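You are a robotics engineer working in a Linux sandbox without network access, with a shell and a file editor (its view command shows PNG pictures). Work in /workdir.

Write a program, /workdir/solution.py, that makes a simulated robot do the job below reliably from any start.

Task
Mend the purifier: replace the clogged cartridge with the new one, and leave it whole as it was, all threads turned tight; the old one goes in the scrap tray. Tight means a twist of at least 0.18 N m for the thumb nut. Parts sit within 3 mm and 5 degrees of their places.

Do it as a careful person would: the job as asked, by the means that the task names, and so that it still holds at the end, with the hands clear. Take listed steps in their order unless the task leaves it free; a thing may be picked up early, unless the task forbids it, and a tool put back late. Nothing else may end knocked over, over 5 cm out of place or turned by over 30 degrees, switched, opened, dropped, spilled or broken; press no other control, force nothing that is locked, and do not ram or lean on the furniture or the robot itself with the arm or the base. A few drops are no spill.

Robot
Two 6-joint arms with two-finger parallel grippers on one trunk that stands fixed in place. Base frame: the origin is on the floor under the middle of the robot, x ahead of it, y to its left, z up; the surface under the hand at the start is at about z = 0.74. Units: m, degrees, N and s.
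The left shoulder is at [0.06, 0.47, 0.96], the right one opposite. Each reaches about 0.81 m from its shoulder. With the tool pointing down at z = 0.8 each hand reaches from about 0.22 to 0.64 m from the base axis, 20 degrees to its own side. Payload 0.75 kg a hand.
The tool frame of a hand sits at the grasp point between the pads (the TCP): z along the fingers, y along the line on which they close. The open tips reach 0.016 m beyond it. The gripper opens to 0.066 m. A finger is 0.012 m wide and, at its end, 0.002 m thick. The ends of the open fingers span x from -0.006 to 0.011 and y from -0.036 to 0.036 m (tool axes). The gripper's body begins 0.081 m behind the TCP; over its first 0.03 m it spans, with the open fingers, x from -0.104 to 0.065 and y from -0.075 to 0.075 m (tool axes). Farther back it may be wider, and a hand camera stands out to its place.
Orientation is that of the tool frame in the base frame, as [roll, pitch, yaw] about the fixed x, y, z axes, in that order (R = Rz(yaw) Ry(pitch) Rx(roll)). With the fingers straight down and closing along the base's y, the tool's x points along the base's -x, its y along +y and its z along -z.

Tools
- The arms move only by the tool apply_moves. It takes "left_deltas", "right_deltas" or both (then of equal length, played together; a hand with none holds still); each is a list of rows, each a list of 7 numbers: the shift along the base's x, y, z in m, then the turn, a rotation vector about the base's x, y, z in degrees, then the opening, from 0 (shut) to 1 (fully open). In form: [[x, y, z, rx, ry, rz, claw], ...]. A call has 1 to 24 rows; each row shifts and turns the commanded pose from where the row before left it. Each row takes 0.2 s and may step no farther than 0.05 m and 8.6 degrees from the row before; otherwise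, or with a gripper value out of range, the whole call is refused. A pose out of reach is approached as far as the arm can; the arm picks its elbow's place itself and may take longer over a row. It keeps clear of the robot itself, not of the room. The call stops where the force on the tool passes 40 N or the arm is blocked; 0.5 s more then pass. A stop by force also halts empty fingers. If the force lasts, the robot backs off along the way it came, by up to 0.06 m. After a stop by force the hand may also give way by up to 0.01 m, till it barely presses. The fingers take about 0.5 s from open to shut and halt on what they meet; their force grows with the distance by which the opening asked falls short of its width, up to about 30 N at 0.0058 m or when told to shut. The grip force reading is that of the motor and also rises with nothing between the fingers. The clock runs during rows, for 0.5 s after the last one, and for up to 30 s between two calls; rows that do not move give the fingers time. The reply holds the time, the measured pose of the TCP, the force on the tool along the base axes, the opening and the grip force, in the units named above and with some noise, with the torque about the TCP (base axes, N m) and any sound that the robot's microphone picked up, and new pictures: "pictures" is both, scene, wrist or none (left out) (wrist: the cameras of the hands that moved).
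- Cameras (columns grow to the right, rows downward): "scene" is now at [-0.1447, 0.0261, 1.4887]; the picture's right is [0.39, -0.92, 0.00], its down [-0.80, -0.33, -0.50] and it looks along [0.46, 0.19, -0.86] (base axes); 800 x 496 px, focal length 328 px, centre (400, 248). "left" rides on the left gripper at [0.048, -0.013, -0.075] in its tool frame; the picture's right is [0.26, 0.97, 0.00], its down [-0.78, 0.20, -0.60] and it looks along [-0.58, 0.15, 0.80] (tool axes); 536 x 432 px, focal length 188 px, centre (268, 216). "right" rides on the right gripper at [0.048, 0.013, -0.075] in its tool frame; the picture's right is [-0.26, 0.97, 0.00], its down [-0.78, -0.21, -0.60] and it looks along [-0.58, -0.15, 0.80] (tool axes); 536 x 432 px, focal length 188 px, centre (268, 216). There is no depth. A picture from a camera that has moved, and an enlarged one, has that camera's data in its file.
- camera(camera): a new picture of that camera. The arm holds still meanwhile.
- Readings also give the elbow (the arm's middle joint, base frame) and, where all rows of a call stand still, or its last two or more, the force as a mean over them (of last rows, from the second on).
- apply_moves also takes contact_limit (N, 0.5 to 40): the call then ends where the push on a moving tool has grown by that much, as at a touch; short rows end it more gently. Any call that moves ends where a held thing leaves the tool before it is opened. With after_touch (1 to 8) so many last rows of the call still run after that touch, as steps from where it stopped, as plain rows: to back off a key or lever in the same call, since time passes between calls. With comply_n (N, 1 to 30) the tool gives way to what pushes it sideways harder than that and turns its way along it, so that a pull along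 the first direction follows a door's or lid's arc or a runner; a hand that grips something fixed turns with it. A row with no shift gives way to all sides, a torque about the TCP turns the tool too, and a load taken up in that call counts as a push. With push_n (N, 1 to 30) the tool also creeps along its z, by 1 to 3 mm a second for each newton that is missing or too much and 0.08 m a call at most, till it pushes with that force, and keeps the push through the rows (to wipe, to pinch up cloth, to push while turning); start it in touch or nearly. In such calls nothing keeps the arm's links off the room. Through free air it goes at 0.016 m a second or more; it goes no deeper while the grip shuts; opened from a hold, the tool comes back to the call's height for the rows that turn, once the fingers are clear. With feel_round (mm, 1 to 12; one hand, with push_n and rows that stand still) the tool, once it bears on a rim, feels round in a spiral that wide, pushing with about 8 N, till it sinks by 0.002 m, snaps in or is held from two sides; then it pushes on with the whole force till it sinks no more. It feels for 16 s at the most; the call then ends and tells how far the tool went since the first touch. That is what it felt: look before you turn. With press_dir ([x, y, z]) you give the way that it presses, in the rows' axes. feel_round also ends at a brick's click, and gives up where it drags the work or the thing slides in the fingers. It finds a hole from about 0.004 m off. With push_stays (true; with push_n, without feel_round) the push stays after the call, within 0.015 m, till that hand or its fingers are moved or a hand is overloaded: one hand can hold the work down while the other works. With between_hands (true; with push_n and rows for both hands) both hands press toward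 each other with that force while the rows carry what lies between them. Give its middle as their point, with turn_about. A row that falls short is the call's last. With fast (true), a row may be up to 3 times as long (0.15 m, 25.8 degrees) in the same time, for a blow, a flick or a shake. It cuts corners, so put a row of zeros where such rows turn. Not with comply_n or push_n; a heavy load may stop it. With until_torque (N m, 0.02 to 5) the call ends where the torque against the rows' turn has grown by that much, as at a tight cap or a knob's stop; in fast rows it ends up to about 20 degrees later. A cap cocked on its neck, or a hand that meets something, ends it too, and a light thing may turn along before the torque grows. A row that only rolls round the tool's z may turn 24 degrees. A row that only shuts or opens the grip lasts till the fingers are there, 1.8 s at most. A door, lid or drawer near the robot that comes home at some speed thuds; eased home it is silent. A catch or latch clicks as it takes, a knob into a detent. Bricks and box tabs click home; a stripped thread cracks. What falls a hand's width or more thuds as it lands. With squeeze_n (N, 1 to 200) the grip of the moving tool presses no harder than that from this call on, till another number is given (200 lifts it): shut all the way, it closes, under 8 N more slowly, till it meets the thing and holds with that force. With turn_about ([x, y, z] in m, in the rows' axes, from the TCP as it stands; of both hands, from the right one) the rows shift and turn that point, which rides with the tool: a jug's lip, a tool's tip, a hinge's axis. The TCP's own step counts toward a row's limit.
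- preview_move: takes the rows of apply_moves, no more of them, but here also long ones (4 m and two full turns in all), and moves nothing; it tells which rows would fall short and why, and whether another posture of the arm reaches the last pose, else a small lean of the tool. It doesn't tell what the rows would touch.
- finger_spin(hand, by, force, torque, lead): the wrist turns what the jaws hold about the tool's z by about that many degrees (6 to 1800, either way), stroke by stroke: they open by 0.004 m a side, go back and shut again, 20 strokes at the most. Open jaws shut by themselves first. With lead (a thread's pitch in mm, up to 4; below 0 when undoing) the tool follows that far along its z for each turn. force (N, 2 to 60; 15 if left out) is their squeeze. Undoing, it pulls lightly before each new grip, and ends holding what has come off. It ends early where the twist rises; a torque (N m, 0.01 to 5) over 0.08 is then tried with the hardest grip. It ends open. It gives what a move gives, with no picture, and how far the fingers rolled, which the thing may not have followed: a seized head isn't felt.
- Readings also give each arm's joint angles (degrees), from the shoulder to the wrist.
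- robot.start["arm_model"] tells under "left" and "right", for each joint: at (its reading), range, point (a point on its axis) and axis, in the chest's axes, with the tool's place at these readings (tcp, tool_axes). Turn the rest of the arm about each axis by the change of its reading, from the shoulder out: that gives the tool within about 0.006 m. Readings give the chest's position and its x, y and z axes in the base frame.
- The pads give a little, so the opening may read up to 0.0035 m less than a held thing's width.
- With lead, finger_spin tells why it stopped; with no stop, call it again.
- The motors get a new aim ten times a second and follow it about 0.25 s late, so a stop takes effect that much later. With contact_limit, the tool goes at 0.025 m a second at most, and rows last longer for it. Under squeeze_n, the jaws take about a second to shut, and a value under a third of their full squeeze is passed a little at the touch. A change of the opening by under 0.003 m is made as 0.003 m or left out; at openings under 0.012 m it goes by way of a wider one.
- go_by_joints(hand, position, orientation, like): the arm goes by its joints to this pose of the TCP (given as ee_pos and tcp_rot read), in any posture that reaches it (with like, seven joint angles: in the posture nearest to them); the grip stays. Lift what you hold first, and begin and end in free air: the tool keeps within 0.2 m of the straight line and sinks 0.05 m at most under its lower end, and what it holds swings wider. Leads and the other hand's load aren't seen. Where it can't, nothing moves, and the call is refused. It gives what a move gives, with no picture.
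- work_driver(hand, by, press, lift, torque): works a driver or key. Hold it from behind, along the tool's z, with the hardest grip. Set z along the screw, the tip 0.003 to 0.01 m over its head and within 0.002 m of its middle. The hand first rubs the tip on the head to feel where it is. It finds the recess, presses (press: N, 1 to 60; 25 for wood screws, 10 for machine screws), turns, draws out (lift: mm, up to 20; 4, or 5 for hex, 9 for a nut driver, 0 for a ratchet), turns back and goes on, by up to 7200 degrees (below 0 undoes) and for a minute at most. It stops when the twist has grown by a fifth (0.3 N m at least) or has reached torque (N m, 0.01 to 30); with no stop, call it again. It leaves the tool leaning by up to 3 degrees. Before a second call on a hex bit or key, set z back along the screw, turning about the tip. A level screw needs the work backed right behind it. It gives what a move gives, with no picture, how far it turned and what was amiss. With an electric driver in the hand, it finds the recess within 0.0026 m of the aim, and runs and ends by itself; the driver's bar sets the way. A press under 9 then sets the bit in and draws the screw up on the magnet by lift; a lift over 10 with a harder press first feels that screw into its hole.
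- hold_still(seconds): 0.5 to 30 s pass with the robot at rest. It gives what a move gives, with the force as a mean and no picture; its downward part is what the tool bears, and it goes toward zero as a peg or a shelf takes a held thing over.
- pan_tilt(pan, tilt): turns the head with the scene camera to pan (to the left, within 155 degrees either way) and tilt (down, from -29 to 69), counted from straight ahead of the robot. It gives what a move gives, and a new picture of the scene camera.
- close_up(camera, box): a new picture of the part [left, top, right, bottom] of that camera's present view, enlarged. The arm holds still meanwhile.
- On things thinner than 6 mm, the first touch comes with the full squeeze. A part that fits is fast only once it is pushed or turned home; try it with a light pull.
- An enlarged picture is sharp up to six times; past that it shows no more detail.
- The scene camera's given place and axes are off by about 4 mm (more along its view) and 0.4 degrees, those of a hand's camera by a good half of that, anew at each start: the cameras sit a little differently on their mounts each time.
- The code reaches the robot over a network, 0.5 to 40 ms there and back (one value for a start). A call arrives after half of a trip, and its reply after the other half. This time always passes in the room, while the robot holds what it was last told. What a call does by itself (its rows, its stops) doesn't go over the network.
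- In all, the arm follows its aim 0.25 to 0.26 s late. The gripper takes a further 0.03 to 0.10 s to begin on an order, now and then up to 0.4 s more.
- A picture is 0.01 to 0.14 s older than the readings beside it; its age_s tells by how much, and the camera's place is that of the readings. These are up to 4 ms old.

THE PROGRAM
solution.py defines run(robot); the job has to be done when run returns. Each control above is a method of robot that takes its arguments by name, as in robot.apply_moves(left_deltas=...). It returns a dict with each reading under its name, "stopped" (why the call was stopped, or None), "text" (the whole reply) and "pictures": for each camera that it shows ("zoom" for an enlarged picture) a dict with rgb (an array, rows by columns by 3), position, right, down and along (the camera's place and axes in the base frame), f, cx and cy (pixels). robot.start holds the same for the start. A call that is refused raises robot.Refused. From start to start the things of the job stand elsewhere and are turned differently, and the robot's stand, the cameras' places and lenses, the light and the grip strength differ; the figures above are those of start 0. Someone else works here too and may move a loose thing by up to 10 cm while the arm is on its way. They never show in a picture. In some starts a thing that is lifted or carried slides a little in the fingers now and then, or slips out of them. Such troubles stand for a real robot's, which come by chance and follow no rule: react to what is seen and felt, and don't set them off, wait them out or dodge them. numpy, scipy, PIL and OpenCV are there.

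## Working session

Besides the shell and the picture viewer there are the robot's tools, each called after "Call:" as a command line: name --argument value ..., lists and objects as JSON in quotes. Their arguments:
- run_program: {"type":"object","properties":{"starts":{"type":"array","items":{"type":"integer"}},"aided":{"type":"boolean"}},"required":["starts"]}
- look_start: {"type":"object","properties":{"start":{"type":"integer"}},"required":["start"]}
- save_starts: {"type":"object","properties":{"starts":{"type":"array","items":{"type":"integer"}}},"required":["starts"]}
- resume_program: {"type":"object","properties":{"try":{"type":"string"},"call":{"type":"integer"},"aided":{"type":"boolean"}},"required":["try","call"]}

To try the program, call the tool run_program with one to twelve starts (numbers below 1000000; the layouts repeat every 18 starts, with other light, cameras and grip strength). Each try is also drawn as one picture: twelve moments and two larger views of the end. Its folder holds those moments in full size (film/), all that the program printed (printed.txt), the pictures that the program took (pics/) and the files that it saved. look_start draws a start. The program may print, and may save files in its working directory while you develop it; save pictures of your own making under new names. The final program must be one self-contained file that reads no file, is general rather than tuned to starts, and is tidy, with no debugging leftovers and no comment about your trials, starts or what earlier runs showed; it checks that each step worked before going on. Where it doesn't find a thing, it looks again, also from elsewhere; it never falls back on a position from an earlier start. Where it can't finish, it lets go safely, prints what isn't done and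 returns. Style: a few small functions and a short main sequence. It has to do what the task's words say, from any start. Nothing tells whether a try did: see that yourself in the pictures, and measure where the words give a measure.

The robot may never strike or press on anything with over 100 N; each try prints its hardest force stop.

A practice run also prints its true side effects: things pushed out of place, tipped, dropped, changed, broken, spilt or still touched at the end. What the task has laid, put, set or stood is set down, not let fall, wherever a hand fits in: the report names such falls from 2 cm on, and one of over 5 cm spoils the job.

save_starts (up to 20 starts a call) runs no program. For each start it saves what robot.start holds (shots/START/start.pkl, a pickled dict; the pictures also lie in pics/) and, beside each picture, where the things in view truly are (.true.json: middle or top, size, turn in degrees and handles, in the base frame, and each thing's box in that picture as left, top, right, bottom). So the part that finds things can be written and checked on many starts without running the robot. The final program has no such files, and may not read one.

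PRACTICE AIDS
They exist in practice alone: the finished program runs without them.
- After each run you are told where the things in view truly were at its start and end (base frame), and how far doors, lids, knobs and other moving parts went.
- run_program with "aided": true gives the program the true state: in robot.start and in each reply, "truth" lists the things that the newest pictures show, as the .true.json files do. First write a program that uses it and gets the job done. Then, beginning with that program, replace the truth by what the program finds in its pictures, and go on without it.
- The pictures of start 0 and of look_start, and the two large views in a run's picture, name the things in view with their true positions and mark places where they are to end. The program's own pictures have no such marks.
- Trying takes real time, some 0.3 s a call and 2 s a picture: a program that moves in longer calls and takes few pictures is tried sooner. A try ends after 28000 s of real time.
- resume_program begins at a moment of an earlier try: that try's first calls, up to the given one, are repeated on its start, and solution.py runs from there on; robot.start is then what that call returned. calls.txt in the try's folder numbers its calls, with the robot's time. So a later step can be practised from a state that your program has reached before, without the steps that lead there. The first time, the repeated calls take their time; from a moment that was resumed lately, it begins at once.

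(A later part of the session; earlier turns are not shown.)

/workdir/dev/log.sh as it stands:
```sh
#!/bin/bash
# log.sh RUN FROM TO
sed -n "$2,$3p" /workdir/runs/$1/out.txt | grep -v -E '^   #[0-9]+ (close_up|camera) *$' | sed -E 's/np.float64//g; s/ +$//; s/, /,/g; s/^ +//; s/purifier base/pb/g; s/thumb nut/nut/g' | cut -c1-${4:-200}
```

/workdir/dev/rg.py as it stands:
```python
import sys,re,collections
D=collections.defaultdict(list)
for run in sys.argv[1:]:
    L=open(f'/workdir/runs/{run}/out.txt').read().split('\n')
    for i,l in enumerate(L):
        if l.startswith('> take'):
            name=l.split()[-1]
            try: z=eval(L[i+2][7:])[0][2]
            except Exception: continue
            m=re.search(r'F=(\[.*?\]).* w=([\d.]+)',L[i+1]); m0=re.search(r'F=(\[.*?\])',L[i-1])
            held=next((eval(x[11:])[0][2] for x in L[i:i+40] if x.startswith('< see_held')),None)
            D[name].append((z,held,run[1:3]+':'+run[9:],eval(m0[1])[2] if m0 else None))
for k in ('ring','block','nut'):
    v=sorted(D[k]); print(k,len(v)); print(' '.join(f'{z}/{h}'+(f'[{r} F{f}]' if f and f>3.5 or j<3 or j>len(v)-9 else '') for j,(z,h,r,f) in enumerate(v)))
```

View /workdir/runs/021_start152/film/11_513s.png

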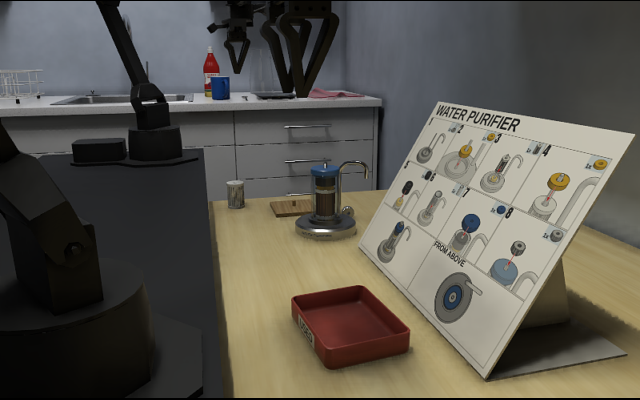

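```bash
cd /workdir; grep -n -E '^!!' runs/021_start{162,148,173,150,163}/out.txt | cut -c1-150; n=$(grep -n '^> start_nut' runs/021_start162/out.txt | head -1 | cut -d: -f1); dev/log.sh 021_start162 $((n-32)) $((n+125)) 170
```

```text
runs/021_start162/out.txt:915:!! Mishap: the thumb nut slipped out of the fingers
runs/021_start162/out.txt:1147:!! Mishap: the thumb nut does not take the thread as it is held
runs/021_start162/out.txt:1181:!! Mishap: the fingers bear on something before they have the thumb nut
runs/021_start162/out.txt:1215:!! Mishap: the fingers bear on something before they have the thumb nut
runs/021_start162/out.txt:1274:!! Mishap: the fingers bear on something before they have the thumb nut
runs/021_start162/out.txt:1275:!! Not done: start the thumb nut on its thread; turn the thumb nut tight
runs/021_start148/out.txt:474:!! Mishap: the centring ring slipped out of the fingers
runs/021_start173/out.txt:1061:!! Mishap: the thumb nut does not take the thread as it is held
runs/021_start150/out.txt:437:!! Mishap: the fingers missed the centring ring
runs/021_start150/out.txt:462:!! Mishap: the fingers missed the centring ring
runs/021_start150/out.txt:489:!! Mishap: the fingers missed the centring ring
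runs/021_start163/out.txt:585:!! Mishap: the new cartridge is not where it was
#594 t=678.9 l p=[511.1,193.6,117.6] F=[-1.4,0.3,0.3] Mz=0.0 j4=66.1 j7=14.0 w=0.056
#595 t=679.8 l p=[511.8,193.2,116.8] F=[1.7,-0.8,5.3] Mz=0.01 j4=66.3 j7=13.9 w=0.056
#596 t=680.7 l p=[511.7,193.1,116.8] F=[1.8,-2.9,6.7] Mz=0.02 j4=66.3 j7=14.0 w=0.056
< lower (1.2,[508.0,193.8,22.6],[2.8,0.2,93.0])
#597 t=681.6 l p=[511.7,193.1,116.8] F=[2.6,-1.0,5.4] Mz=0.01 j4=66.3 j7=14.0 w=0.056
#598 t=682.5 l p=[511.8,193.2,116.7] F=[2.5,-2.0,1.0] Mz=-0.02 j4=66.4 j7=13.9 w=0.0661 {'squeeze_n': 200}
#599 t=684.6 l p=[511.2,193.0,164.2] F=[0.1,-1.5,-3.8] Mz=-0.03 j4=61.5 j7=13.8 w=0.0661
#600 t=686.0 l p=[511.7,194.4,183.4] F=[-0.5,0.0,-2.5] Mz=-0.01 j4=58.4 j7=14.1 w=0.0661
fit@601 q=0.73 moved=[0.5,-0.0,0.2] at=[508.6,193.7,0.8] axis=[2.1,-1.9,1000.0]
fit@602 q=0.66 moved=[-0.0,0.0,0.0] at=[508.8,193.5,22.8] axis=[-0.2,-0.2,1000.0]
> pick  left nut
#603 t=687.1 l p=[511.6,194.3,184.0] F=[-0.6,-0.2,-1.9] Mz=-0.01 j4=58.4 j7=14.1 w=0.043 {'squeeze_n': 200}
#604 t=687.9 l p=[511.7,194.3,184.2] F=[0.0,-0.6,-0.3] Mz=0.01 j4=58.4 j7=14.1 w=0.043 {'position': [0.510346970549562,0.18648287837523886,0.9330154703842879],'like': [33
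#605 t=690.8 l p=[312.8,419.0,185.9] F=[4.0,0.1,-0.2] Mz=0.02 j4=130.8 j7=-0.5 w=0.043
#606 t=692.3 l p=[310.7,423.5,120.7] F=[0.1,-0.8,1.6] Mz=0.02 j4=137.1 j7=-1.5 w=0.043
fit@607 q=0.53 moved=[-0.0,-0.1,-1.0] at=[308.3,420.9,-2.2] axis=[0.2,-0.8,1000.0]
#608 t=693.9 l p=[307.6,422.3,52.3] F=[0.0,0.0,2.5] Mz=-0.06 j4=141.2 j7=-1.5 w=0.043
fit@609 q=0.61 moved=[0.3,-0.0,0.6] at=[308.6,420.9,-1.6] axis=[0.1,-1.2,1000.0]
#610 t=695.3 l p=[309.8,422.0,35.8] F=[-2.7,0.7,1.6] Mz=0.03 j4=141.1 j7=-0.8 w=0.043
#611 t=696.4 l p=[310.5,419.7,24.4] F=[-0.3,-0.5,1.6] Mz=0.01 j4=141.1 j7=-0.2 w=0.043
#612 t=697.3 l p=[310.9,419.5,20.6] F=[0.1,0.0,2.6] Mz=0.04 j4=141.1 j7=-0.2 w=0.043
#613 t=698.2 l p=[310.5,419.5,20.6] F=[0.0,0.5,0.9] Mz=-0.02 j4=141.2 j7=-0.2 w=0.043
#614 t=699.1 l p=[310.0,420.0,20.6] F=[1.9,-0.4,1.6] Mz=0.03 j4=141.2 j7=-0.2 w=0.043
#615 t=700.0 l p=[309.9,420.4,20.5] F=[-0.3,-0.2,0.3] Mz=0.02 j4=141.3 j7=-0.4 w=0.043
> take  left nut
#616 t=701.5 l p=[309.3,420.8,20.2] F=[-0.3,-1.3,0.4] Mz=0.02 j4=141.3 j7=-0.5 w=0.0262 {'squeeze_n': 200}
< take ([0.7,0.0,21.8],[1.9,-0.0,-1000.0])
#617 t=703.4 l p=[309.2,420.9,53.2] F=[-1.1,0.3,-3.7] Mz=0.01 j4=141.1 j7=-0.5 w=0.0262
> start_nut  nut
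> over_rod
#618 t=704.9 l p=[307.2,420.7,189.0] F=[0.5,-0.9,-2.8] Mz=0.0 j4=131.2 j7=-0.4 w=0.0  stopped in row 5 (left hand): the held thing left the tool; the commanded pose is no
!! Mishap: the nut slipped out of the fingers
> back_off  left
#619 t=705.8 l p=[307.2,420.7,189.4] F=[-1.9,0.6,0.3] Mz=0.01 j4=131.1 j7=-0.4 w=0.0
#620 t=706.7 l p=[307.6,420.6,189.3] F=[-0.6,-0.4,0.4] Mz=-0.02 j4=131.1 j7=-0.4 w=0.043 {'squeeze_n': 200}
#621 t=708.8 l p=[307.0,421.0,238.0] F=[0.6,-0.4,-2.7] Mz=-0.02 j4=124.6 j7=-0.7 w=0.043
> back_off  right
> find  nut
#622 t=709.6 l p=[307.1,421.0,238.5] F=[0.8,-1.7,-0.1] Mz=0.01 j4=124.6 j7=-0.7 w=0.043 {'position': [0.31077539267399146,0.42242717987279915,0.9843241691082969],'like': 
#623 t=711.3 l p=[284.1,425.1,312.3] F=[0.9,0.3,-2.1] Mz=0.0 j4=116.0 j7=-0.6 w=0.043
fit@625 q=0.67 moved=[0.3,0.1,-10.1] at=[350.3,405.1,-4.1] axis=[0.2,0.0,1000.0]
< find (array([0.3503,0.4051,0.7359]),array([0.0002,0.    ,1.    ]))
> pick  left nut
#626 t=712.1 l p=[284.1,425.0,312.5] F=[0.6,-0.8,-2.5] Mz=0.01 j4=116.0 j7=-0.6 w=0.043 {'squeeze_n': 200}
#627 t=712.9 l p=[284.0,424.8,312.8] F=[1.3,0.2,-1.4] Mz=0.01 j4=116.0 j7=-0.6 w=0.043 {'position': [0.2863836631452434,0.42807944548111354,1.0588157763353974],'like': [1
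#628 t=715.0 l p=[351.1,405.5,184.0] F=[0.3,0.6,1.3] Mz=0.01 j4=122.6 j7=-0.8 w=0.043
#629 t=716.5 l p=[352.4,404.5,118.3] F=[0.7,0.6,2.3] Mz=-0.05 j4=128.5 j7=-0.5 w=0.043
fit@630 q=0.50 moved=[-0.1,-0.4,-1.7] at=[350.3,404.7,-5.8] axis=[0.1,-0.3,1000.0]
#631 t=718.1 l p=[352.1,403.9,47.7] F=[1.4,0.1,1.8] Mz=0.07 j4=131.5 j7=-0.6 w=0.043
fit@632 q=0.50 moved=[0.6,0.2,0.8] at=[350.9,404.9,-5.0] axis=[0.2,-0.2,1000.0]
#633 t=719.5 l p=[351.7,404.6,32.8] F=[-1.2,0.0,1.4] Mz=0.06 j4=131.6 j7=-0.5 w=0.043
#634 t=720.6 l p=[354.2,404.1,23.0] F=[0.6,1.0,1.8] Mz=-0.01 j4=131.6 j7=-1.3 w=0.043
#635 t=721.5 l p=[353.5,404.3,18.0] F=[0.6,-0.4,5.1] Mz=-0.04 j4=131.6 j7=-1.1 w=0.043
#636 t=722.4 l p=[352.5,404.6,17.8] F=[0.2,0.5,1.8] Mz=-0.04 j4=131.6 j7=-1.4 w=0.043
> take  left nut
#637 t=723.3 l p=[352.4,404.7,17.7] F=[1.2,-0.4,2.7] Mz=0.01 j4=131.6 j7=-1.1 w=0.0269 {'squeeze_n': 200}
< take ([1.5,0.0,22.8],[1.8,-3.3,-1000.0])
#638 t=724.8 l p=[353.2,405.0,49.3] F=[-0.1,-0.6,-2.9] Mz=-0.01 j4=131.6 j7=-0.5 w=0.0269
> start_nut  nut
> over_rod
#639 t=726.8 l p=[352.9,404.3,187.9] F=[0.2,-0.1,-3.4] Mz=-0.04 j4=122.3 j7=-0.1 w=0.0269
#640 t=727.5 l p=[352.9,404.3,188.0] F=[2.1,-0.1,-1.2] Mz=0.01 j4=122.3 j7=-0.1 w=0.0269 {'position': [0.3572004619559375,0.40285343959561704,0.9343296796756407],'like': 
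#641 t=732.8 l p=[507.7,197.3,186.3] F=[-4.3,4.8,-1.8] Mz=-0.01 j4=60.6 j7=157.0 w=0.0269
#642 t=733.5 l p=[507.8,197.3,186.3] F=[-5.7,4.2,-1.8] Mz=-0.02 j4=60.5 j7=157.0 w=0.0269
> see_held left
fit@643 q=0.52 moved=[1.8,-0.5,0.5] at=[510.4,195.6,164.0] axis=[5.0,-0.2,1000.0]
< see_held ([1.2,0.3,22.3],[3.3,-0.6,-1000.0])
fit@644 q=0.76 moved=[3.1,-1.7,0.3] at=[511.9,191.8,1.1] axis=[-0.6,-0.8,1000.0]
#645 t=734.9 l p=[509.8,194.3,175.2] F=[-3.4,1.4,0.1] Mz=-0.01 j4=60.5 j7=157.3 w=0.0269
fit@646 q=0.74 moved=[-0.1,0.2,-0.1] at=[511.8,191.9,1.1] axis=[-0.4,-0.8,1000.0]
#647 t=735.9 l p=[511.9,192.2,174.2] F=[3.5,-3.2,-0.1] Mz=-0.04 j4=60.4 j7=157.2 w=0.0269
< over_rod ([0.8,-0.8,150.9],[('pb',[0.506,0.181,0.811],-74.0,0),('new cartridge',[0.505,0.188,0.8],48.0,0),('nut',[0.509,0.186,0.904],96.0,180)])
#648 t=736.8 l p=[511.4,192.6,173.5] F=[6.3,-3.2,-0.4] Mz=-0.02 j4=60.6 j7=157.2 w=0.0269
> lower left
#649 t=737.8 l p=[510.9,193.0,169.2] F=[-6.2,3.6,-1.7] Mz=0.0 j4=60.3 j7=157.2 w=0.0269
#650 t=738.7 l p=[511.6,192.0,169.6] F=[3.5,-3.2,0.3] Mz=-0.02 j4=60.1 j7=157.2 w=0.0269
#651 t=739.6 l p=[511.9,192.2,167.4] F=[5.4,-3.8,0.6] Mz=0.01 j4=60.6 j7=157.2 w=0.0269
#652 t=740.5 l p=[512.3,192.0,167.0] F=[4.3,-3.9,1.0] Mz=0.02 j4=60.7 j7=157.2 w=0.0269
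#653 t=741.4 l p=[511.2,192.6,159.7] F=[-4.7,1.7,0.7] Mz=-0.02 j4=61.2 j7=157.2 w=0.0269
#654 t=742.3 l p=[512.0,192.9,159.7] F=[2.8,-2.1,-1.0] Mz=0.0 j4=61.2 j7=157.2 w=0.0269
#655 t=743.2 l p=[512.5,192.6,159.7] F=[4.1,-1.6,-0.3] Mz=0.04 j4=61.2 j7=157.2 w=0.0269
#656 t=744.6 l p=[513.2,192.1,159.5] F=[5.5,-3.2,2.1] Mz=0.0 j4=61.3 j7=157.3 w=0.0269
#657 t=745.9 l p=[513.5,191.9,159.4] F=[4.4,-1.7,5.9] Mz=0.03 j4=61.7 j7=157.1 w=0.0269
< lower (-6.0,[511.7,191.8,143.1],[1.2,0.3,22.3])
#658 t=751.3 l p=[510.2,188.3,159.7] F=[2.7,-2.7,5.7] Mz=0.01 j4=62.3 j7=-122.6 w=0.0269
#659 t=752.4 l p=[510.2,188.3,159.7] F=[0.0,-1.9,1.6] Mz=0.01 j4=62.3 j7=-157.9 w=0.0269
> comes_away left
#660 t=753.3 l p=[510.7,188.7,162.4] F=[-3.1,1.6,-2.4] Mz=-0.02 j4=61.8 j7=-158.0 w=0.0269
#661 t=754.2 l p=[511.0,188.5,162.4] F=[5.4,-2.6,0.4] Mz=-0.02 j4=61.8 j7=-158.0 w=0.0269
#662 t=755.2 l p=[509.2,189.5,162.8] F=[-1.5,0.5,-2.4] Mz=0.01 j4=61.8 j7=-158.0 w=0.0269
#663 t=756.1 l p=[509.7,189.1,163.8] F=[0.1,-0.5,-1.4] Mz=-0.02 j4=61.6 j7=-158.0 w=0.0269
#664 t=757.0 l p=[511.6,187.9,168.8] F=[-1.2,0.4,-2.3] Mz=0.03 j4=60.7 j7=-158.0 w=0.0269
< comes_away True
> over_rod
#665 t=762.4 l p=[511.2,188.3,180.1] F=[-0.8,1.6,-2.6] Mz=0.02 j4=58.6 j7=-9.7 w=0.0269
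#666 t=767.7 l p=[512.3,191.3,189.8] F=[0.2,-0.7,-2.4] Mz=-0.02 j4=56.8 j7=138.4 w=0.0269
#667 t=769.4 l p=[512.1,191.6,191.2] F=[0.3,-0.1,-1.7] Mz=-0.04 j4=56.6 j7=156.7 w=0.0269
> see_held left
fit@668 q=0.47 moved=[2.5,-0.8,0.4] at=[514.9,189.7,169.3] axis=[5.9,-3.3,1000.0]
< see_held ([1.4,0.3,21.9],[4.4,1.0,-1000.0])
fit@669 q=0.76 moved=[0.3,0.0,-0.1] at=[512.0,191.8,0.9] axis=[-0.7,-0.7,1000.0]
#670 t=771.3 l p=[512.7,191.3,179.8] F=[3.9,-4.0,0.7] Mz=0.03 j4=58.9 j7=157.2 w=0.0269
fit@671 q=0.74 moved=[-0.1,0.3,0.1] at=[511.8,192.0,1.1] axis=[-0.5,-0.7,1000.0]
#672 t=773.0 l p=[511.8,191.9,172.0] F=[4.9,-2.4,-0.4] Mz=0.01 j4=60.5 j7=157.3 w=0.0269
< over_rod ([0.8,-1.4,149.1],[('pb',[0.506,0.181,0.811],-74.0,0),('new cartridge',[0.505,0.188,0.8],48.0,0),('nut',[0.509,0.186,0.902],96.0,179)])
#673 t=774.0 l p=[510.2,193.4,170.3] F=[2.9,-1.7,-1.2] Mz=-0.02 j4=60.8 j7=157.2 w=0.0269
#674 t=774.9 l p=[510.8,192.4,170.4] F=[3.2,-2.1,0.9] Mz=0.03 j4=60.8 j7=157.2 w=0.0269
> lower left
#675 t=775.8 l p=[510.6,192.9,164.4] F=[0.6,-0.4,1.5] Mz=0.01 j4=61.5 j7=157.2 w=0.0269
#676 t=776.7 l p=[510.2,193.3,161.3] F=[-4.6,3.1,-1.2] Mz=-0.01 j4=61.5 j7=157.2 w=0.0269
#677 t=777.6 l p=[512.0,192.2,161.0] F=[2.2,-1.0,-1.6] Mz=-0.04 j4=61.5 j7=157.2 w=0.0269
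#678 t=778.5 l p=[511.1,192.7,159.8] F=[2.2,-0.8,-1.4] Mz=0.01 j4=61.9 j7=157.2 w=0.0269
#679 t=779.5 l p=[511.5,192.6,159.6] F=[1.3,-0.4,10.8] Mz=-0.01 j4=62.0 j7=157.1 w=0.0269
< lower (-5.4,[511.9,190.9,143.1],[1.4,0.3,21.9])
#680 t=784.8 l p=[508.6,186.5,159.3] F=[-3.8,0.3,8.7] Mz=0.08 j4=62.1 j7=-122.1 w=0.0269
#681 t=785.9 l p=[508.4,186.3,159.2] F=[0.0,-2.0,11.0] Mz=0.04 j4=62.4 j7=-156.9 w=0.0269
> comes_away left
#682 t=786.8 l p=[508.4,186.4,159.3] F=[5.0,-3.4,-2.1] Mz=0.0 j4=62.4 j7=-156.8 w=0.0269
#683 t=787.7 l p=[508.3,186.3,159.3] F=[5.4,-3.0,-1.1] Mz=-0.01 j4=62.4 j7=-156.8 w=0.0269
#684 t=788.6 l p=[508.2,186.3,159.5] F=[1.3,-1.3,-1.7] Mz=0.0 j4=62.4 j7=-156.9 w=0.0269
#685 t=789.5 l p=[507.2,187.2,159.8] F=[1.2,-0.3,-2.3] Mz=0.01 j4=62.4 j7=-156.9 w=0.0269
#686 t=790.5 l p=[506.8,187.3,160.5] F=[-0.9,1.2,-2.0] Mz=-0.01 j4=62.3 j7=-156.9 w=0.0269
#687 t=791.4 l p=[506.8,187.3,160.9] F=[0.5,-0.1,-2.2] Mz=-0.04 j4=62.3 j7=-156.9 w=0.0269
#688 t=792.3 l p=[507.9,186.5,165.1] F=[-1.6,-0.2,-2.5] Mz=-0.03 j4=61.5 j7=-156.9 w=0.0269
< comes_away True
> over_rod
#689 t=797.6 l p=[509.2,189.1,177.2] F=[-3.0,1.8,-2.3] Mz=-0.01 j4=59.3 j7=-6.0 w=0.0269
#690 t=803.0 l p=[512.9,191.3,190.8] F=[-2.8,2.5,-1.5] Mz=0.03 j4=56.9 j7=144.9 w=0.0269
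#691 t=804.5 l p=[513.3,191.9,191.1] F=[0.4,-0.1,-0.9] Mz=-0.01 j4=56.8 j7=157.4 w=0.0269
> see_held left
fit@692 q=0.49 moved=[2.3,-0.6,0.4] at=[516.3,190.0,169.6] axis=[-0.9,-3.7,1000.0]
< see_held ([1.5,0.2,21.4],[5.3,3.3,-1000.0])
fit@693 q=0.75 moved=[0.1,-0.2,-0.1] at=[511.9,191.7,0.9] axis=[-0.4,-0.7,1000.0]
#694 t=806.5 l p=[511.8,191.7,175.8] F=[5.0,-2.3,-0.4] Mz=0.03 j4=59.8 j7=157.3 w=0.0269
fit@695 q=0.73 moved=[0.2,-0.1,0.1] at=[512.0,191.5,1.0] axis=[-0.4,-0.4,1000.0]
#696 t=807.7 l p=[511.1,192.0,170.6] F=[3.8,-2.4,0.5] Mz=0.0 j4=60.9 j7=157.3 w=0.0269
< over_rod ([0.0,-1.0,148.1],[('pb',[0.506,0.181,0.811],-74.0,0),('new cartridge',[0.505,0.188,0.8],48.0,0),('nut',[0.508,0.186,0.901],97.0,180)])
#697 t=808.6 l p=[510.0,192.7,169.5] F=[1.4,-0.6,-0.4] Mz=-0.01 j4=61.1 j7=157.3 w=0.0269
> lower left
#698 t=809.5 l p=[510.0,192.5,168.6] F=[2.7,-3.1,0.8] Mz=0.02 j4=61.3 j7=157.3 w=0.0269
#699 t=810.4 l p=[508.6,192.7,160.7] F=[0.7,-0.8,0.5] Mz=0.05 j4=61.8 j7=157.1 w=0.0269
```

View /workdir/runs/021_start162/film.png

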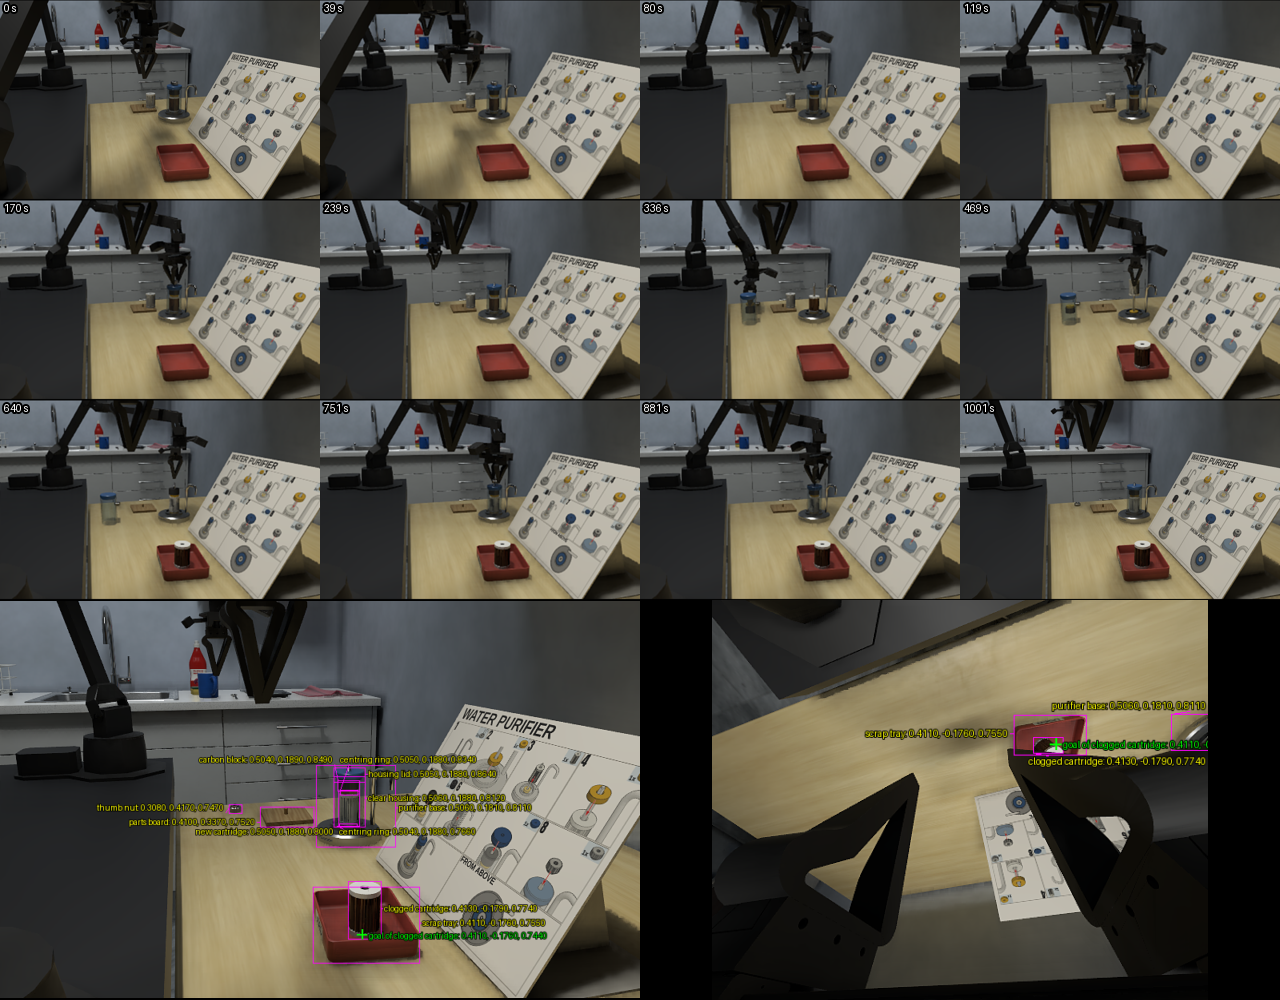

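```bash
cd /workdir; dev/log.sh 021_start162 1128 1182 150; echo ------148; dev/log.sh 021_start148 448 484 150;
```

```text
#764 t=906.6 l p=[310.0,419.1,59.1] F=[0.4,-0.7,2.5] Mz=0.03 j4=140.3 j7=0.2 w=0.0262
> see_held left
fit@765 q=0.50 moved=[0.5,1.0,0.1] at=[309.1,420.6,38.6] axis=[-0.7,3.6,1000.0]
< see_held ([1.0,0.6,20.4],[5.4,6.5,-1000.0])
#766 t=908.6 l p=[311.3,419.2,31.1] F=[1.0,0.2,2.5] Mz=0.01 j4=140.6 j7=0.9 w=0.0262
> lower left
#767 t=909.5 l p=[310.8,417.8,28.5] F=[1.0,-0.6,1.1] Mz=-0.01 j4=140.6 j7=-0.6 w=0.0262
#768 t=910.4 l p=[311.3,418.8,25.8] F=[-0.4,-0.7,1.8] Mz=-0.01 j4=140.7 j7=-0.8 w=0.0262
#769 t=911.3 l p=[310.7,419.0,23.6] F=[-0.2,-0.2,0.9] Mz=-0.02 j4=140.7 j7=-0.7 w=0.0262
#770 t=912.2 l p=[311.0,418.9,21.9] F=[-0.2,-0.3,1.3] Mz=0.04 j4=140.7 j7=-0.7 w=0.0262
#771 t=913.2 l p=[310.9,419.0,18.7] F=[0.4,-0.3,2.5] Mz=0.03 j4=140.7 j7=-0.6 w=0.0262
#772 t=914.1 l p=[310.6,419.1,17.4] F=[-4.2,0.2,14.5] Mz=0.09 j4=140.7 j7=-0.3 w=0.0262
< lower (-3.0,[310.0,420.0,0.0],[1.0,0.6,20.4])
#773 t=915.0 l p=[310.6,419.1,17.4] F=[-3.0,-0.2,11.0] Mz=0.06 j4=140.7 j7=-0.3 w=0.0262
#774 t=915.9 l p=[310.1,416.6,17.4] F=[-2.6,-1.6,7.2] Mz=0.06 j4=140.7 j7=-0.2 w=0.043 {'squeeze_n': 200}
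#775 t=918.0 l p=[311.0,415.5,65.0] F=[-0.6,0.8,-3.3] Mz=0.02 j4=140.1 j7=0.4 w=0.0434
fit@776 q=0.50 moved=[-0.3,0.8,-3.0] at=[309.3,420.8,-5.9] axis=[0.1,-0.1,1000.0]
!! Mishap: the nut does not take the thread as it is held
> back_off  left
#777 t=920.2 l p=[310.3,416.0,115.8] F=[-0.4,0.2,-3.2] Mz=0.0 j4=137.6 j7=0.3 w=0.0434
> back_off  right
> find  nut
#778 t=921.7 l p=[310.2,415.8,185.2] F=[0.5,0.1,-2.3] Mz=0.02 j4=131.1 j7=0.1 w=0.0434
#779 t=922.4 l p=[310.5,415.9,185.8] F=[1.5,-1.0,-0.3] Mz=0.0 j4=131.1 j7=0.1 w=0.0434 {'position': [0.31488224529631625,0.41575491753248084,0.9312453
#780 t=924.4 l p=[287.0,427.7,313.4] F=[0.4,-0.6,-1.6] Mz=-0.01 j4=115.5 j7=-1.2 w=0.0434
fit@782 q=0.61 moved=[-1.2,-0.0,-11.3] at=[308.8,420.0,-5.3] axis=[-0.1,0.2,1000.0]
< find (array([0.3088,0.42  ,0.7347]),array([-0.0001, 0.0002, 1.    ]))
> pick  left nut
#783 t=925.2 l p=[287.2,427.7,313.7] F=[0.1,0.0,-2.3] Mz=-0.01 j4=115.4 j7=-1.2 w=0.0434 {'squeeze_n': 200}
#784 t=926.0 l p=[287.2,427.7,313.9] F=[0.7,-1.0,-0.9] Mz=0.0 j4=115.4 j7=-1.2 w=0.0434 {'position': [0.28936081659142526,0.43078600896059993,1.059960
#785 t=927.9 l p=[311.0,421.4,182.3] F=[-0.2,1.1,1.2] Mz=0.01 j4=131.2 j7=-1.0 w=0.0434
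#786 t=929.4 l p=[312.1,420.3,119.3] F=[0.6,0.8,1.5] Mz=-0.03 j4=137.0 j7=-0.7 w=0.0434
fit@787 q=0.45 moved=[0.2,0.4,-0.9] at=[309.1,420.3,-6.2] axis=[-0.3,0.3,1000.0]
#788 t=931.2 l p=[312.1,419.4,50.6] F=[0.7,0.9,2.8] Mz=0.01 j4=140.4 j7=-0.4 w=0.0434
fit@789 q=0.47 moved=[0.6,0.2,-0.2] at=[309.6,420.6,-6.4] axis=[0.1,0.1,1000.0]
#790 t=932.8 l p=[311.4,418.3,30.5] F=[1.3,-0.1,2.7] Mz=-0.03 j4=141.1 j7=-1.3 w=0.0434
#791 t=933.9 l p=[310.4,419.2,19.2] F=[-1.6,0.0,3.4] Mz=0.03 j4=141.0 j7=-0.9 w=0.0434
#792 t=934.8 l p=[310.8,419.8,17.5] F=[-5.3,-1.2,8.7] Mz=0.06 j4=141.0 j7=-0.7 w=0.0434
#793 t=935.7 l p=[311.0,419.9,17.4] F=[-2.0,0.0,20.1] Mz=0.14 j4=141.2 j7=-0.2 w=0.043
#794 t=936.6 l p=[310.9,420.0,17.4] F=[-3.0,-0.1,23.9] Mz=0.16 j4=141.5 j7=-0.1 w=0.043
#795 t=937.5 l p=[310.9,420.2,17.4] F=[-4.6,-1.6,28.4] Mz=0.17 j4=141.9 j7=-0.1 w=0.043
#796 t=938.5 l p=[310.9,420.2,17.3] F=[-7.0,-1.4,37.7] Mz=0.19 j4=142.1 j7=0.1 w=0.043
#797 t=939.4 l p=[310.8,420.2,17.4] F=[-6.3,0.0,35.8] Mz=0.17 j4=142.3 j7=0.2 w=0.043
#798 t=940.3 l p=[310.6,420.2,17.4] F=[-6.5,-0.7,36.7] Mz=0.23 j4=142.7 j7=0.2 w=0.043
#799 t=941.1 l p=[310.4,419.7,17.9] F=[-3.0,-0.3,8.8] Mz=0.04 j4=142.8 j7=0.3 w=0.043  stopped in row 2 (left hand): the force on the tool passed its 
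#800 t=942.0 l p=[310.1,419.8,18.0] F=[-3.7,-1.5,19.5] Mz=0.07 j4=143.9 j7=0.5 w=0.0434    [('stops so far','1,the hardest at 45 N')]
> take  left nut
!! Mishap: the fingers bear on something before they have the nut
> back_off  left
------148
#301 t=415.2 l p=[294.2,177.0,67.1] F=[1.8,-2.4,-3.0] Mz=0.0 j4=119.1 j7=77.2 w=0.0563
fit@302 q=0.86 moved=[0.7,0.1,-0.0] at=[300.5,180.4,0.5] axis=[-0.9,0.2,1000.0]
> pick  left centring ring
#303 t=416.2 l p=[293.8,176.5,67.9] F=[1.5,-2.2,-2.8] Mz=0.02 j4=119.1 j7=77.3 w=0.0501 {'squeeze_n': 200}
#304 t=418.2 l p=[292.9,175.6,182.0] F=[-0.7,0.2,-2.2] Mz=-0.04 j4=112.1 j7=69.8 w=0.0501
#305 t=418.9 l p=[292.9,175.5,182.2] F=[-0.2,0.2,-0.6] Mz=0.01 j4=112.1 j7=69.8 w=0.0501 {'position': [0.2966323593271495,0.17927744528348463,0.929550
#306 t=422.5 l p=[472.2,95.5,205.9] F=[-5.0,5.5,-0.9] Mz=0.0 j4=61.3 j7=-20.6 w=0.0501
fit@307 q=0.87 moved=[-0.1,0.1,-0.1] at=[484.1,78.5,0.6] axis=[0.7,-0.5,1000.0]
#308 t=423.4 l p=[472.4,95.7,205.9] F=[2.9,-2.4,2.3] Mz=0.0 j4=61.3 j7=-20.8 w=0.0501 {'position': [0.47601310513989786,0.1027087421194402,0.956530862
#309 t=424.8 l p=[479.8,83.6,181.8] F=[-3.9,3.8,0.6] Mz=0.01 j4=59.0 j7=-20.3 w=0.0501
#310 t=426.3 l p=[481.3,82.7,140.5] F=[0.6,-0.3,2.7] Mz=0.0 j4=63.2 j7=-21.0 w=0.0501
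fit@311 q=0.82 moved=[-0.0,-0.0,0.1] at=[484.1,78.4,0.7] axis=[0.6,-0.8,1000.0]
#312 t=427.8 l p=[483.0,81.1,124.2] F=[-4.4,4.4,-0.1] Mz=-0.01 j4=62.8 j7=-21.0 w=0.0501
#313 t=428.9 l p=[484.1,78.6,112.9] F=[-1.0,1.1,1.6] Mz=-0.02 j4=63.0 j7=-21.0 w=0.0501
#314 t=429.9 l p=[485.1,77.6,110.2] F=[-0.4,0.3,2.1] Mz=0.0 j4=63.1 j7=-21.0 w=0.0501
> take  left centring ring
#315 t=430.9 l p=[484.8,76.6,109.3] F=[-1.8,2.2,4.9] Mz=0.01 j4=63.2 j7=-21.0 w=0.0322 {'squeeze_n': 200}
< take ([5.7,-0.0,17.8],[-212.9,2.0,-977.1])
#316 t=433.2 l p=[483.8,77.1,167.0] F=[1.2,0.4,-3.2] Mz=0.05 j4=58.2 j7=-20.6 w=0.0319
> set_down  left
#317 t=434.6 l p=[483.5,77.2,177.6] F=[1.1,-0.7,-2.6] Mz=0.0 j4=56.8 j7=-20.5 w=0.0319
#318 t=435.3 l p=[484.3,77.4,179.4] F=[2.2,-1.2,0.9] Mz=-0.02 j4=56.6 j7=-20.5 w=0.0319 {'position': [0.4876986459042424,0.08337685748647675,0.9284163
#319 t=437.7 l p=[303.4,177.9,187.0] F=[0.6,0.1,0.2] Mz=0.01 j4=115.0 j7=-3.6 w=0.0  stopped in row 7 (left hand): the held thing left the tool; the c
!! Mishap: the centring ring slipped out of the fingers
> back_off  left
#320 t=438.6 l p=[303.4,177.9,186.9] F=[1.8,-0.6,0.2] Mz=0.0 j4=115.0 j7=-3.6 w=0.0
#321 t=439.6 l p=[303.0,178.3,186.9] F=[-2.4,1.0,-0.4] Mz=0.01 j4=115.0 j7=-3.6 w=0.0501 {'squeeze_n': 200}
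#322 t=441.7 l p=[301.9,179.8,235.1] F=[1.1,-0.6,-3.2] Mz=0.01 j4=109.6 j7=-3.7 w=0.0501
> back_off  right
> find  centring ring
#323 t=442.5 l p=[301.9,179.8,235.3] F=[0.8,-0.9,-0.3] Mz=0.02 j4=109.6 j7=-3.8 w=0.0501 {'position': [0.30445822049140475,0.18411652826927072,0.98265
#324 t=444.2 l p=[289.6,195.1,309.6] F=[-2.6,2.8,-2.3] Mz=0.01 j4=92.4 j7=-3.6 w=0.0501
```

```bash
cd /workdir; echo ------150; dev/log.sh 021_start150 412 520 140; cd dev; python rg.py $(cd ../runs; ls -d 021_*)
```

```text
------150
#279 t=376.9 r p=[303.5,-541.4,20.9] F=[-4.4,1.3,13.5] Mz=-0.04 j4=150.8 j7=5.3 w=0.0383
#280 t=377.8 r p=[303.4,-541.5,20.8] F=[-0.7,1.1,1.3] Mz=-0.02 j4=150.8 j7=5.6 w=0.0564 {'squeeze_n': 200}
#281 t=380.0 r p=[297.0,-540.5,66.8] F=[2.1,-1.5,-3.1] Mz=0.05 j4=151.7 j7=1.6 w=0.0564
fit@282 q=0.84 moved=[0.0,0.4,0.6] at=[301.7,-540.7,0.7] axis=[-0.8,0.1,1000.0]
> pick  right centring ring
#283 t=381.0 r p=[295.8,-540.4,67.0] F=[2.2,-0.2,-3.4] Mz=0.04 j4=151.7 j7=1.3 w=0.0502 {'squeeze_n': 200}
#284 t=382.9 r p=[290.8,-540.9,183.8] F=[0.7,-1.0,-1.3] Mz=0.03 j4=142.2 j7=-0.4 w=0.0502
#285 t=383.6 r p=[290.9,-540.7,184.5] F=[0.8,-0.6,-1.1] Mz=0.03 j4=142.2 j7=-0.5 w=0.0502 {'position': [0.28371185769621776,-0.5453808256437
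#286 t=387.8 r p=[401.3,-35.7,206.3] F=[-3.3,-5.3,-1.8] Mz=0.01 j4=54.6 j7=66.0 w=0.0502
fit@287 q=0.74 moved=[-0.1,0.2,0.1] at=[416.5,-42.8,1.0] axis=[-0.2,-1.0,1000.0]
#288 t=389.5 r p=[411.4,-44.4,139.9] F=[-2.1,-2.3,0.2] Mz=0.08 j4=63.0 j7=67.0 w=0.0502
fit@289 q=0.70 moved=[0.3,0.2,-0.0] at=[416.7,-42.8,1.0] axis=[0.7,-1.2,1000.0]
#290 t=390.9 r p=[412.1,-43.6,124.9] F=[0.0,-0.7,1.5] Mz=-0.03 j4=63.7 j7=67.5 w=0.0502
#291 t=392.2 r p=[414.1,-42.0,115.0] F=[-0.4,-0.2,0.6] Mz=-0.01 j4=64.4 j7=67.5 w=0.0502
#292 t=393.4 r p=[416.1,-44.4,109.1] F=[-4.5,-5.6,0.2] Mz=0.04 j4=64.3 j7=67.5 w=0.0502
#293 t=394.3 r p=[417.4,-42.4,108.8] F=[-1.7,-2.0,0.8] Mz=-0.02 j4=64.0 j7=67.5 w=0.0502
#294 t=395.2 r p=[417.9,-41.7,108.7] F=[1.2,1.5,1.1] Mz=-0.01 j4=64.0 j7=67.5 w=0.0502
#295 t=396.1 r p=[418.5,-43.4,107.5] F=[3.0,2.7,-0.7] Mz=-0.06 j4=64.3 j7=67.5 w=0.0502
#296 t=397.1 r p=[417.8,-45.4,107.7] F=[-3.3,-4.4,0.4] Mz=0.02 j4=64.2 j7=67.5 w=0.0502
#297 t=398.0 r p=[418.2,-44.9,109.4] F=[-2.8,-5.2,0.2] Mz=0.0 j4=63.8 j7=67.5 w=0.0502
> take  right centring ring
#298 t=399.4 r p=[418.1,-43.9,109.5] F=[-1.4,-0.8,0.7] Mz=-0.01 j4=63.8 j7=67.4 w=0.0373 {'squeeze_n': 200}
!! Mishap: the fingers missed the centring ring
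> back_off  left
> back_off  right
#299 t=400.3 r p=[418.0,-44.1,109.4] F=[-2.4,-3.6,0.5] Mz=0.04 j4=63.8 j7=67.4 w=0.0494 {'squeeze_n': 200}
#300 t=402.5 r p=[416.0,-45.5,158.1] F=[1.0,0.7,-2.1] Mz=-0.01 j4=60.1 j7=66.0 w=0.0494
> pick  right centring ring
#301 t=403.2 r p=[416.0,-45.4,158.5] F=[0.8,0.7,-2.1] Mz=0.05 j4=60.1 j7=66.0 w=0.0494 {'squeeze_n': 200}
#302 t=404.5 r p=[414.5,-46.8,182.2] F=[0.5,1.3,-2.0] Mz=0.03 j4=57.5 j7=65.2 w=0.0494
#303 t=405.3 r p=[414.5,-46.7,182.6] F=[0.3,1.4,0.0] Mz=0.02 j4=57.4 j7=65.2 w=0.0494 {'position': [0.4179269211617105,-0.05650503479997154,
#304 t=406.6 r p=[395.0,-39.1,203.6] F=[1.2,0.8,-2.4] Mz=0.04 j4=57.5 j7=66.9 w=0.0494
fit@305 q=0.76 moved=[-0.3,0.0,-0.1] at=[416.5,-42.9,0.9] axis=[-0.0,-1.1,1000.0]
#306 t=407.5 r p=[395.1,-39.1,204.0] F=[-1.5,-1.8,0.3] Mz=-0.02 j4=57.5 j7=66.9 w=0.0494 {'position': [0.3991674315633549,-0.048937890655951
#307 t=408.8 r p=[410.5,-42.1,179.2] F=[-3.2,-5.0,0.4] Mz=0.02 j4=57.4 j7=65.9 w=0.0494
#308 t=410.3 r p=[411.4,-41.1,140.7] F=[-0.3,0.3,1.6] Mz=-0.03 j4=62.4 j7=67.6 w=0.0494
fit@309 q=0.70 moved=[0.0,0.0,0.1] at=[416.5,-43.0,1.0] axis=[0.5,-1.1,1000.0]
#310 t=411.8 r p=[412.9,-43.0,125.7] F=[0.5,1.1,1.6] Mz=0.0 j4=63.9 j7=67.0 w=0.0494
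#311 t=413.1 r p=[415.8,-41.7,114.3] F=[-2.0,-2.3,1.8] Mz=-0.03 j4=63.9 j7=67.4 w=0.0494
#312 t=414.0 r p=[417.2,-42.6,109.9] F=[-3.5,-5.0,0.1] Mz=-0.02 j4=63.7 j7=67.3 w=0.0494
#313 t=415.0 r p=[417.3,-42.7,109.9] F=[-1.3,-1.5,0.6] Mz=0.01 j4=63.7 j7=67.3 w=0.0494
#314 t=415.9 r p=[416.8,-44.6,109.3] F=[-3.8,-4.7,0.1] Mz=0.03 j4=63.6 j7=67.5 w=0.0494
#315 t=416.8 r p=[417.5,-43.5,109.5] F=[-0.2,-0.6,1.3] Mz=-0.05 j4=63.6 j7=67.5 w=0.0494
> take  right centring ring
#316 t=418.2 r p=[417.7,-43.4,109.4] F=[-3.1,-3.6,0.3] Mz=0.02 j4=63.6 j7=67.5 w=0.0373 {'squeeze_n': 200}
!! Mishap: the fingers missed the centring ring
> back_off  left
> back_off  right
#317 t=419.2 r p=[417.8,-43.4,109.5] F=[-2.9,-4.7,0.6] Mz=0.01 j4=63.5 j7=67.5 w=0.0494 {'squeeze_n': 200}
#318 t=421.3 r p=[418.5,-43.0,157.8] F=[2.2,0.8,-2.2] Mz=0.02 j4=59.2 j7=66.1 w=0.0494
> find  purifier
#319 t=422.6 r p=[418.7,-43.0,181.3] F=[0.5,1.4,-1.9] Mz=0.06 j4=55.9 j7=65.4 w=0.0494
#320 t=423.4 r p=[418.8,-43.0,181.6] F=[0.6,0.1,-0.8] Mz=-0.03 j4=55.9 j7=65.3 w=0.0494 {'position': [0.422220406150907,-0.05271351734498858
#321 t=426.7 r p=[390.0,-75.4,303.6] F=[-3.1,-3.3,-2.3] Mz=-0.02 j4=39.1 j7=-0.1 w=0.0494
fit@323 q=0.85 moved=[6.7,0.8,-5.1] at=[416.7,-44.2,0.9] axis=[-13.9,-5.1,999.9]
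< find (array([ 0.4167,-0.0442, 0.7409]),array([-0.0139,-0.0051, 0.9999]))
> pick  right centring ring
#324 t=428.6 r p=[390.1,-75.4,303.8] F=[-2.7,-4.3,-1.8] Mz=0.01 j4=39.0 j7=-0.1 w=0.0494 {'squeeze_n': 200}
#325 t=429.4 r p=[390.1,-75.4,303.9] F=[-0.6,0.3,-1.0] Mz=-0.01 j4=39.1 j7=-0.1 w=0.0494 {'position': [0.3914691853996458,-0.086477834082758
#326 t=432.7 r p=[396.5,-40.1,203.6] F=[0.3,2.1,1.5] Mz=-0.01 j4=57.4 j7=66.8 w=0.0494
fit@327 q=0.73 moved=[-0.3,1.4,-0.0] at=[416.4,-42.8,0.8] axis=[-0.2,-1.2,1000.0]
#328 t=434.4 r p=[410.3,-41.8,141.8] F=[-0.1,0.5,2.0] Mz=-0.07 j4=62.6 j7=67.3 w=0.0494
fit@329 q=0.70 moved=[0.1,0.0,-0.1] at=[416.5,-42.9,0.8] axis=[0.5,-1.2,1000.0]
#330 t=435.8 r p=[413.0,-41.6,125.6] F=[-0.5,-0.2,1.5] Mz=-0.06 j4=63.2 j7=67.5 w=0.0494
#331 t=437.1 r p=[417.0,-42.7,115.0] F=[0.6,1.0,1.5] Mz=-0.01 j4=64.0 j7=67.4 w=0.0494
#332 t=438.0 r p=[417.3,-42.9,109.7] F=[-3.6,-3.6,0.4] Mz=-0.04 j4=63.9 j7=67.3 w=0.0494
> take  right centring ring
#333 t=439.5 r p=[417.8,-42.4,109.5] F=[-3.4,-4.8,2.9] Mz=0.02 j4=63.6 j7=67.3 w=0.037 {'squeeze_n': 200}
!! Mishap: the fingers missed the centring ring
> back_off  left
> back_off  right
#334 t=440.4 r p=[418.8,-42.9,110.4] F=[-1.7,-3.7,1.5] Mz=-0.04 j4=63.5 j7=67.3 w=0.0489 {'squeeze_n': 200}
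#335 t=442.5 r p=[417.9,-44.8,157.3] F=[-0.4,0.5,-2.0] Mz=0.0 j4=60.1 j7=65.6 w=0.0489
> find  purifier
#336 t=443.9 r p=[417.9,-45.2,179.4] F=[0.2,1.3,-2.4] Mz=0.02 j4=57.4 j7=64.6 w=0.0489
#337 t=444.6 r p=[417.9,-45.4,179.7] F=[0.8,0.4,0.6] Mz=-0.04 j4=57.4 j7=64.6 w=0.0489 {'position': [0.4213642984286444,-0.05486247420175483
#338 t=447.9 r p=[387.8,-74.5,301.9] F=[-3.0,-2.2,-2.2] Mz=-0.03 j4=39.3 j7=0.0 w=0.0489
fit@340 q=0.85 moved=[6.6,0.8,-4.9] at=[416.6,-44.2,1.1] axis=[-17.3,-4.9,999.8]
< find (array([ 0.4166,-0.0442, 0.7411]),array([-0.0173,-0.0049, 0.9998]))
#341 t=450.0 r p=[388.2,-74.3,302.2] F=[2.5,1.4,1.5] Mz=-0.02 j4=39.4 j7=0.0 w=0.0489 {'position': [0.3897067815353511,-0.08599510149629508,
#342 t=453.4 r p=[418.3,-45.0,183.4] F=[0.1,1.5,1.5] Mz=0.0 j4=56.5 j7=65.0 w=0.0489
fit@343 q=0.72 moved=[-0.2,1.3,-0.0] at=[416.4,-42.9,1.0] axis=[-0.1,-1.0,1000.0]
fit@344 q=0.82 moved=[0.1,-0.2,-0.2] at=[416.5,-43.2,90.8] axis=[-0.6,-0.2,1000.0]
> pick  right centring ring
#345 t=454.3 r p=[418.2,-45.1,183.2] F=[0.5,-0.4,2.0] Mz=-0.04 j4=56.5 j7=65.0 w=0.0489 {'squeeze_n': 200}
#346 t=455.0 r p=[418.1,-45.0,182.7] F=[0.7,1.2,-0.1] Mz=-0.02 j4=56.6 j7=65.1 w=0.0489 {'position': [0.42161323265889183,-0.054845891588004
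#347 t=456.4 r p=[393.3,-38.2,204.1] F=[3.9,6.5,0.3] Mz=0.02 j4=57.6 j7=67.1 w=0.0489
fit@348 q=0.76 moved=[0.1,0.2,-0.3] at=[416.5,-42.8,0.7] axis=[-0.0,-1.1,1000.0]
#349 t=457.2 r p=[393.3,-38.3,204.2] F=[-0.8,-1.7,-0.8] Mz=0.0 j4=57.6 j7=67.1 w=0.0489 {'position': [0.39732878669007315,-0.047745096719929
#350 t=458.6 r p=[412.0,-43.2,182.4] F=[1.1,0.4,1.1] Mz=-0.03 j4=57.9 j7=65.7 w=0.0489
#351 t=460.1 r p=[412.4,-42.0,140.0] F=[0.9,0.6,1.4] Mz=-0.01 j4=62.0 j7=67.1 w=0.0489
fit@352 q=0.69 moved=[0.0,0.0,0.2] at=[416.5,-42.9,0.9] axis=[0.5,-1.1,1000.0]
#353 t=461.5 r p=[412.8,-41.6,125.8] F=[0.6,0.5,1.5] Mz=-0.04 j4=63.0 j7=67.5 w=0.0489
#354 t=462.9 r p=[415.3,-42.3,112.6] F=[0.5,-1.0,1.8] Mz=-0.03 j4=64.2 j7=67.6 w=0.0489
ring 23
17.2/17.6[21:157 F1.3] 17.3/17.7[21:148 F0.7] 17.5/18.5[21:150 F1.9] 17.7/16.9 17.7/18.7 17.8/None 17.9/17.3 17.9/18.3 18.0/17.3 18.2/17.5 18.2/18.8 18.2/19.4 18.4/19.1 18.5/19.3 18.6/20.2 18.7/19.2[21:173 F0.4] 19.0/17.9[21:150 F0.8] 19.0/18.2[21:154 F0.4] 19.0/19.7[21:159 F1.6] 19.1/18.4[21:158 F-0.7] 19.1/18.6[21:163 F0.1] 19.8/18.6[21:156 F0.0] 20.2/18.3[21:157 F0.0]
block 22
20.2/19.9[21:148 F1.0] 20.3/19.9[21:150 F0.0] 20.4/20.2[21:148 F0.5] 20.4/20.4 20.6/19.8 20.7/20.9 20.9/21.1 20.9/21.2 20.9/21.3 21.1/21.3 21.1/21.4 21.2/20.7 21.3/21.6 21.4/21.1 21.4/21.5[21:159 F1.9] 21.5/21.2[21:157 F0.3] 21.6/21.5[21:157 F0.4] 21.6/21.9[21:173 F1.4] 21.8/21.7[21:156 F0.6] 22.1/21.8[21:163 F0.5] 22.3/21.4[21:160 F0.4] 22.3/22.7[21:150 F-0.5]
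nut 13
21.0/21.4[21:148 F1.1] 21.2/18.4[21:159 F1.4] 21.6/20.0[21:154 F1.5] 21.8/None 21.9/20.7 22.1/20.0[21:158 F2.6] 22.4/20.0[21:156 F1.3] 22.4/20.9[21:150 F0.8] 22.5/20.1[21:157 F0.5] 22.8/22.3[21:162 F1.8] 23.3/21.4[21:173 F0.5] 23.6/24.9[21:173 F1.2] 23.8/21.0[21:163 F0.7]
```

```bash
cd /workdir; grep -H -E '^!! .*slipped' runs/*/out.txt | cut -c1-120; cat dev/sl.py; cat dev/sl2.py
```

```text
runs/010_start3/out.txt:!! Trying again: the thumb nut slipped out of the fingers
runs/012_start111/out.txt:!! Mishap: the centring ring slipped out of the fingers
runs/020_start155/out.txt:!! Mishap: the centring ring slipped out of the fingers
runs/021_start148/out.txt:!! Mishap: the centring ring slipped out of the fingers
runs/021_start152/out.txt:!! Mishap: the thumb nut slipped out of the fingers
runs/021_start162/out.txt:!! Mishap: the thumb nut slipped out of the fingers
import sys,re,numpy as np
for run in sys.argv[1:]:
    L=open(f'/workdir/runs/{run}/out.txt').read().split('\n'); out=[]; step=''
    for i,l in enumerate(L):
        m=re.match(r'> (set_down|thread|start_nut|pick|scrap|unscrew)(.*)',l)
        if m and m[1]!='set_down': step=m[1][:3]+' '.join(m[2].split())[-8:]
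        if l.startswith('< see_held'):
            m=re.search(r'q=([\d.]+) moved=(\[.*?\])',L[i-1])
            if m:
                v=np.array(eval(m[2]))
                if np.linalg.norm(v)>2.0 or float(m[1])<0.5: out.append(f'{step}:{m[1]}{v.tolist()}')
    print(run[4:],*out)
from lib import *
g=source('part1.py','part2.py')
W={'new cartridge':.0375,'clogged cartridge':.0375,'old cartridge':.0375,'housing':.0568,'carbon block':.038,'thumb nut':.0265}
for run in sys.argv[1:]:
    V,start=load(run)[:2]; A={s:g['Arm'](Fake(start),s) for s in('left','right')}; seq={}
    for v in V:
        a=A[v['side']]; p,R=a.fk(v['read']+v['offsets'])[:2]
        for t in v['truth'] or []:
            w=next((w for k,w in W.items() if k in t['name']),None)
            if w and abs(v['width']-w)<0.0015 and 'centre' in t:
                d=(np.array(t['centre'])-p)
                if np.linalg.norm(d)<0.075: seq.setdefault((t['name'],v['side']),[]).append((v['n'],round(float(d@R[:,2])*1000),t.get('tilt')))
    print(run[4:],' | '.join(k[0][:7]+' '+' '.join(f'{z}'+(f'/{t}' if t else '') for (n,z,t),(n0,z0,t0) in zip(s,[(0,99,0)]+s) if abs(z-z0)>1 or t!=t0) for k,s in seq.items()))
```

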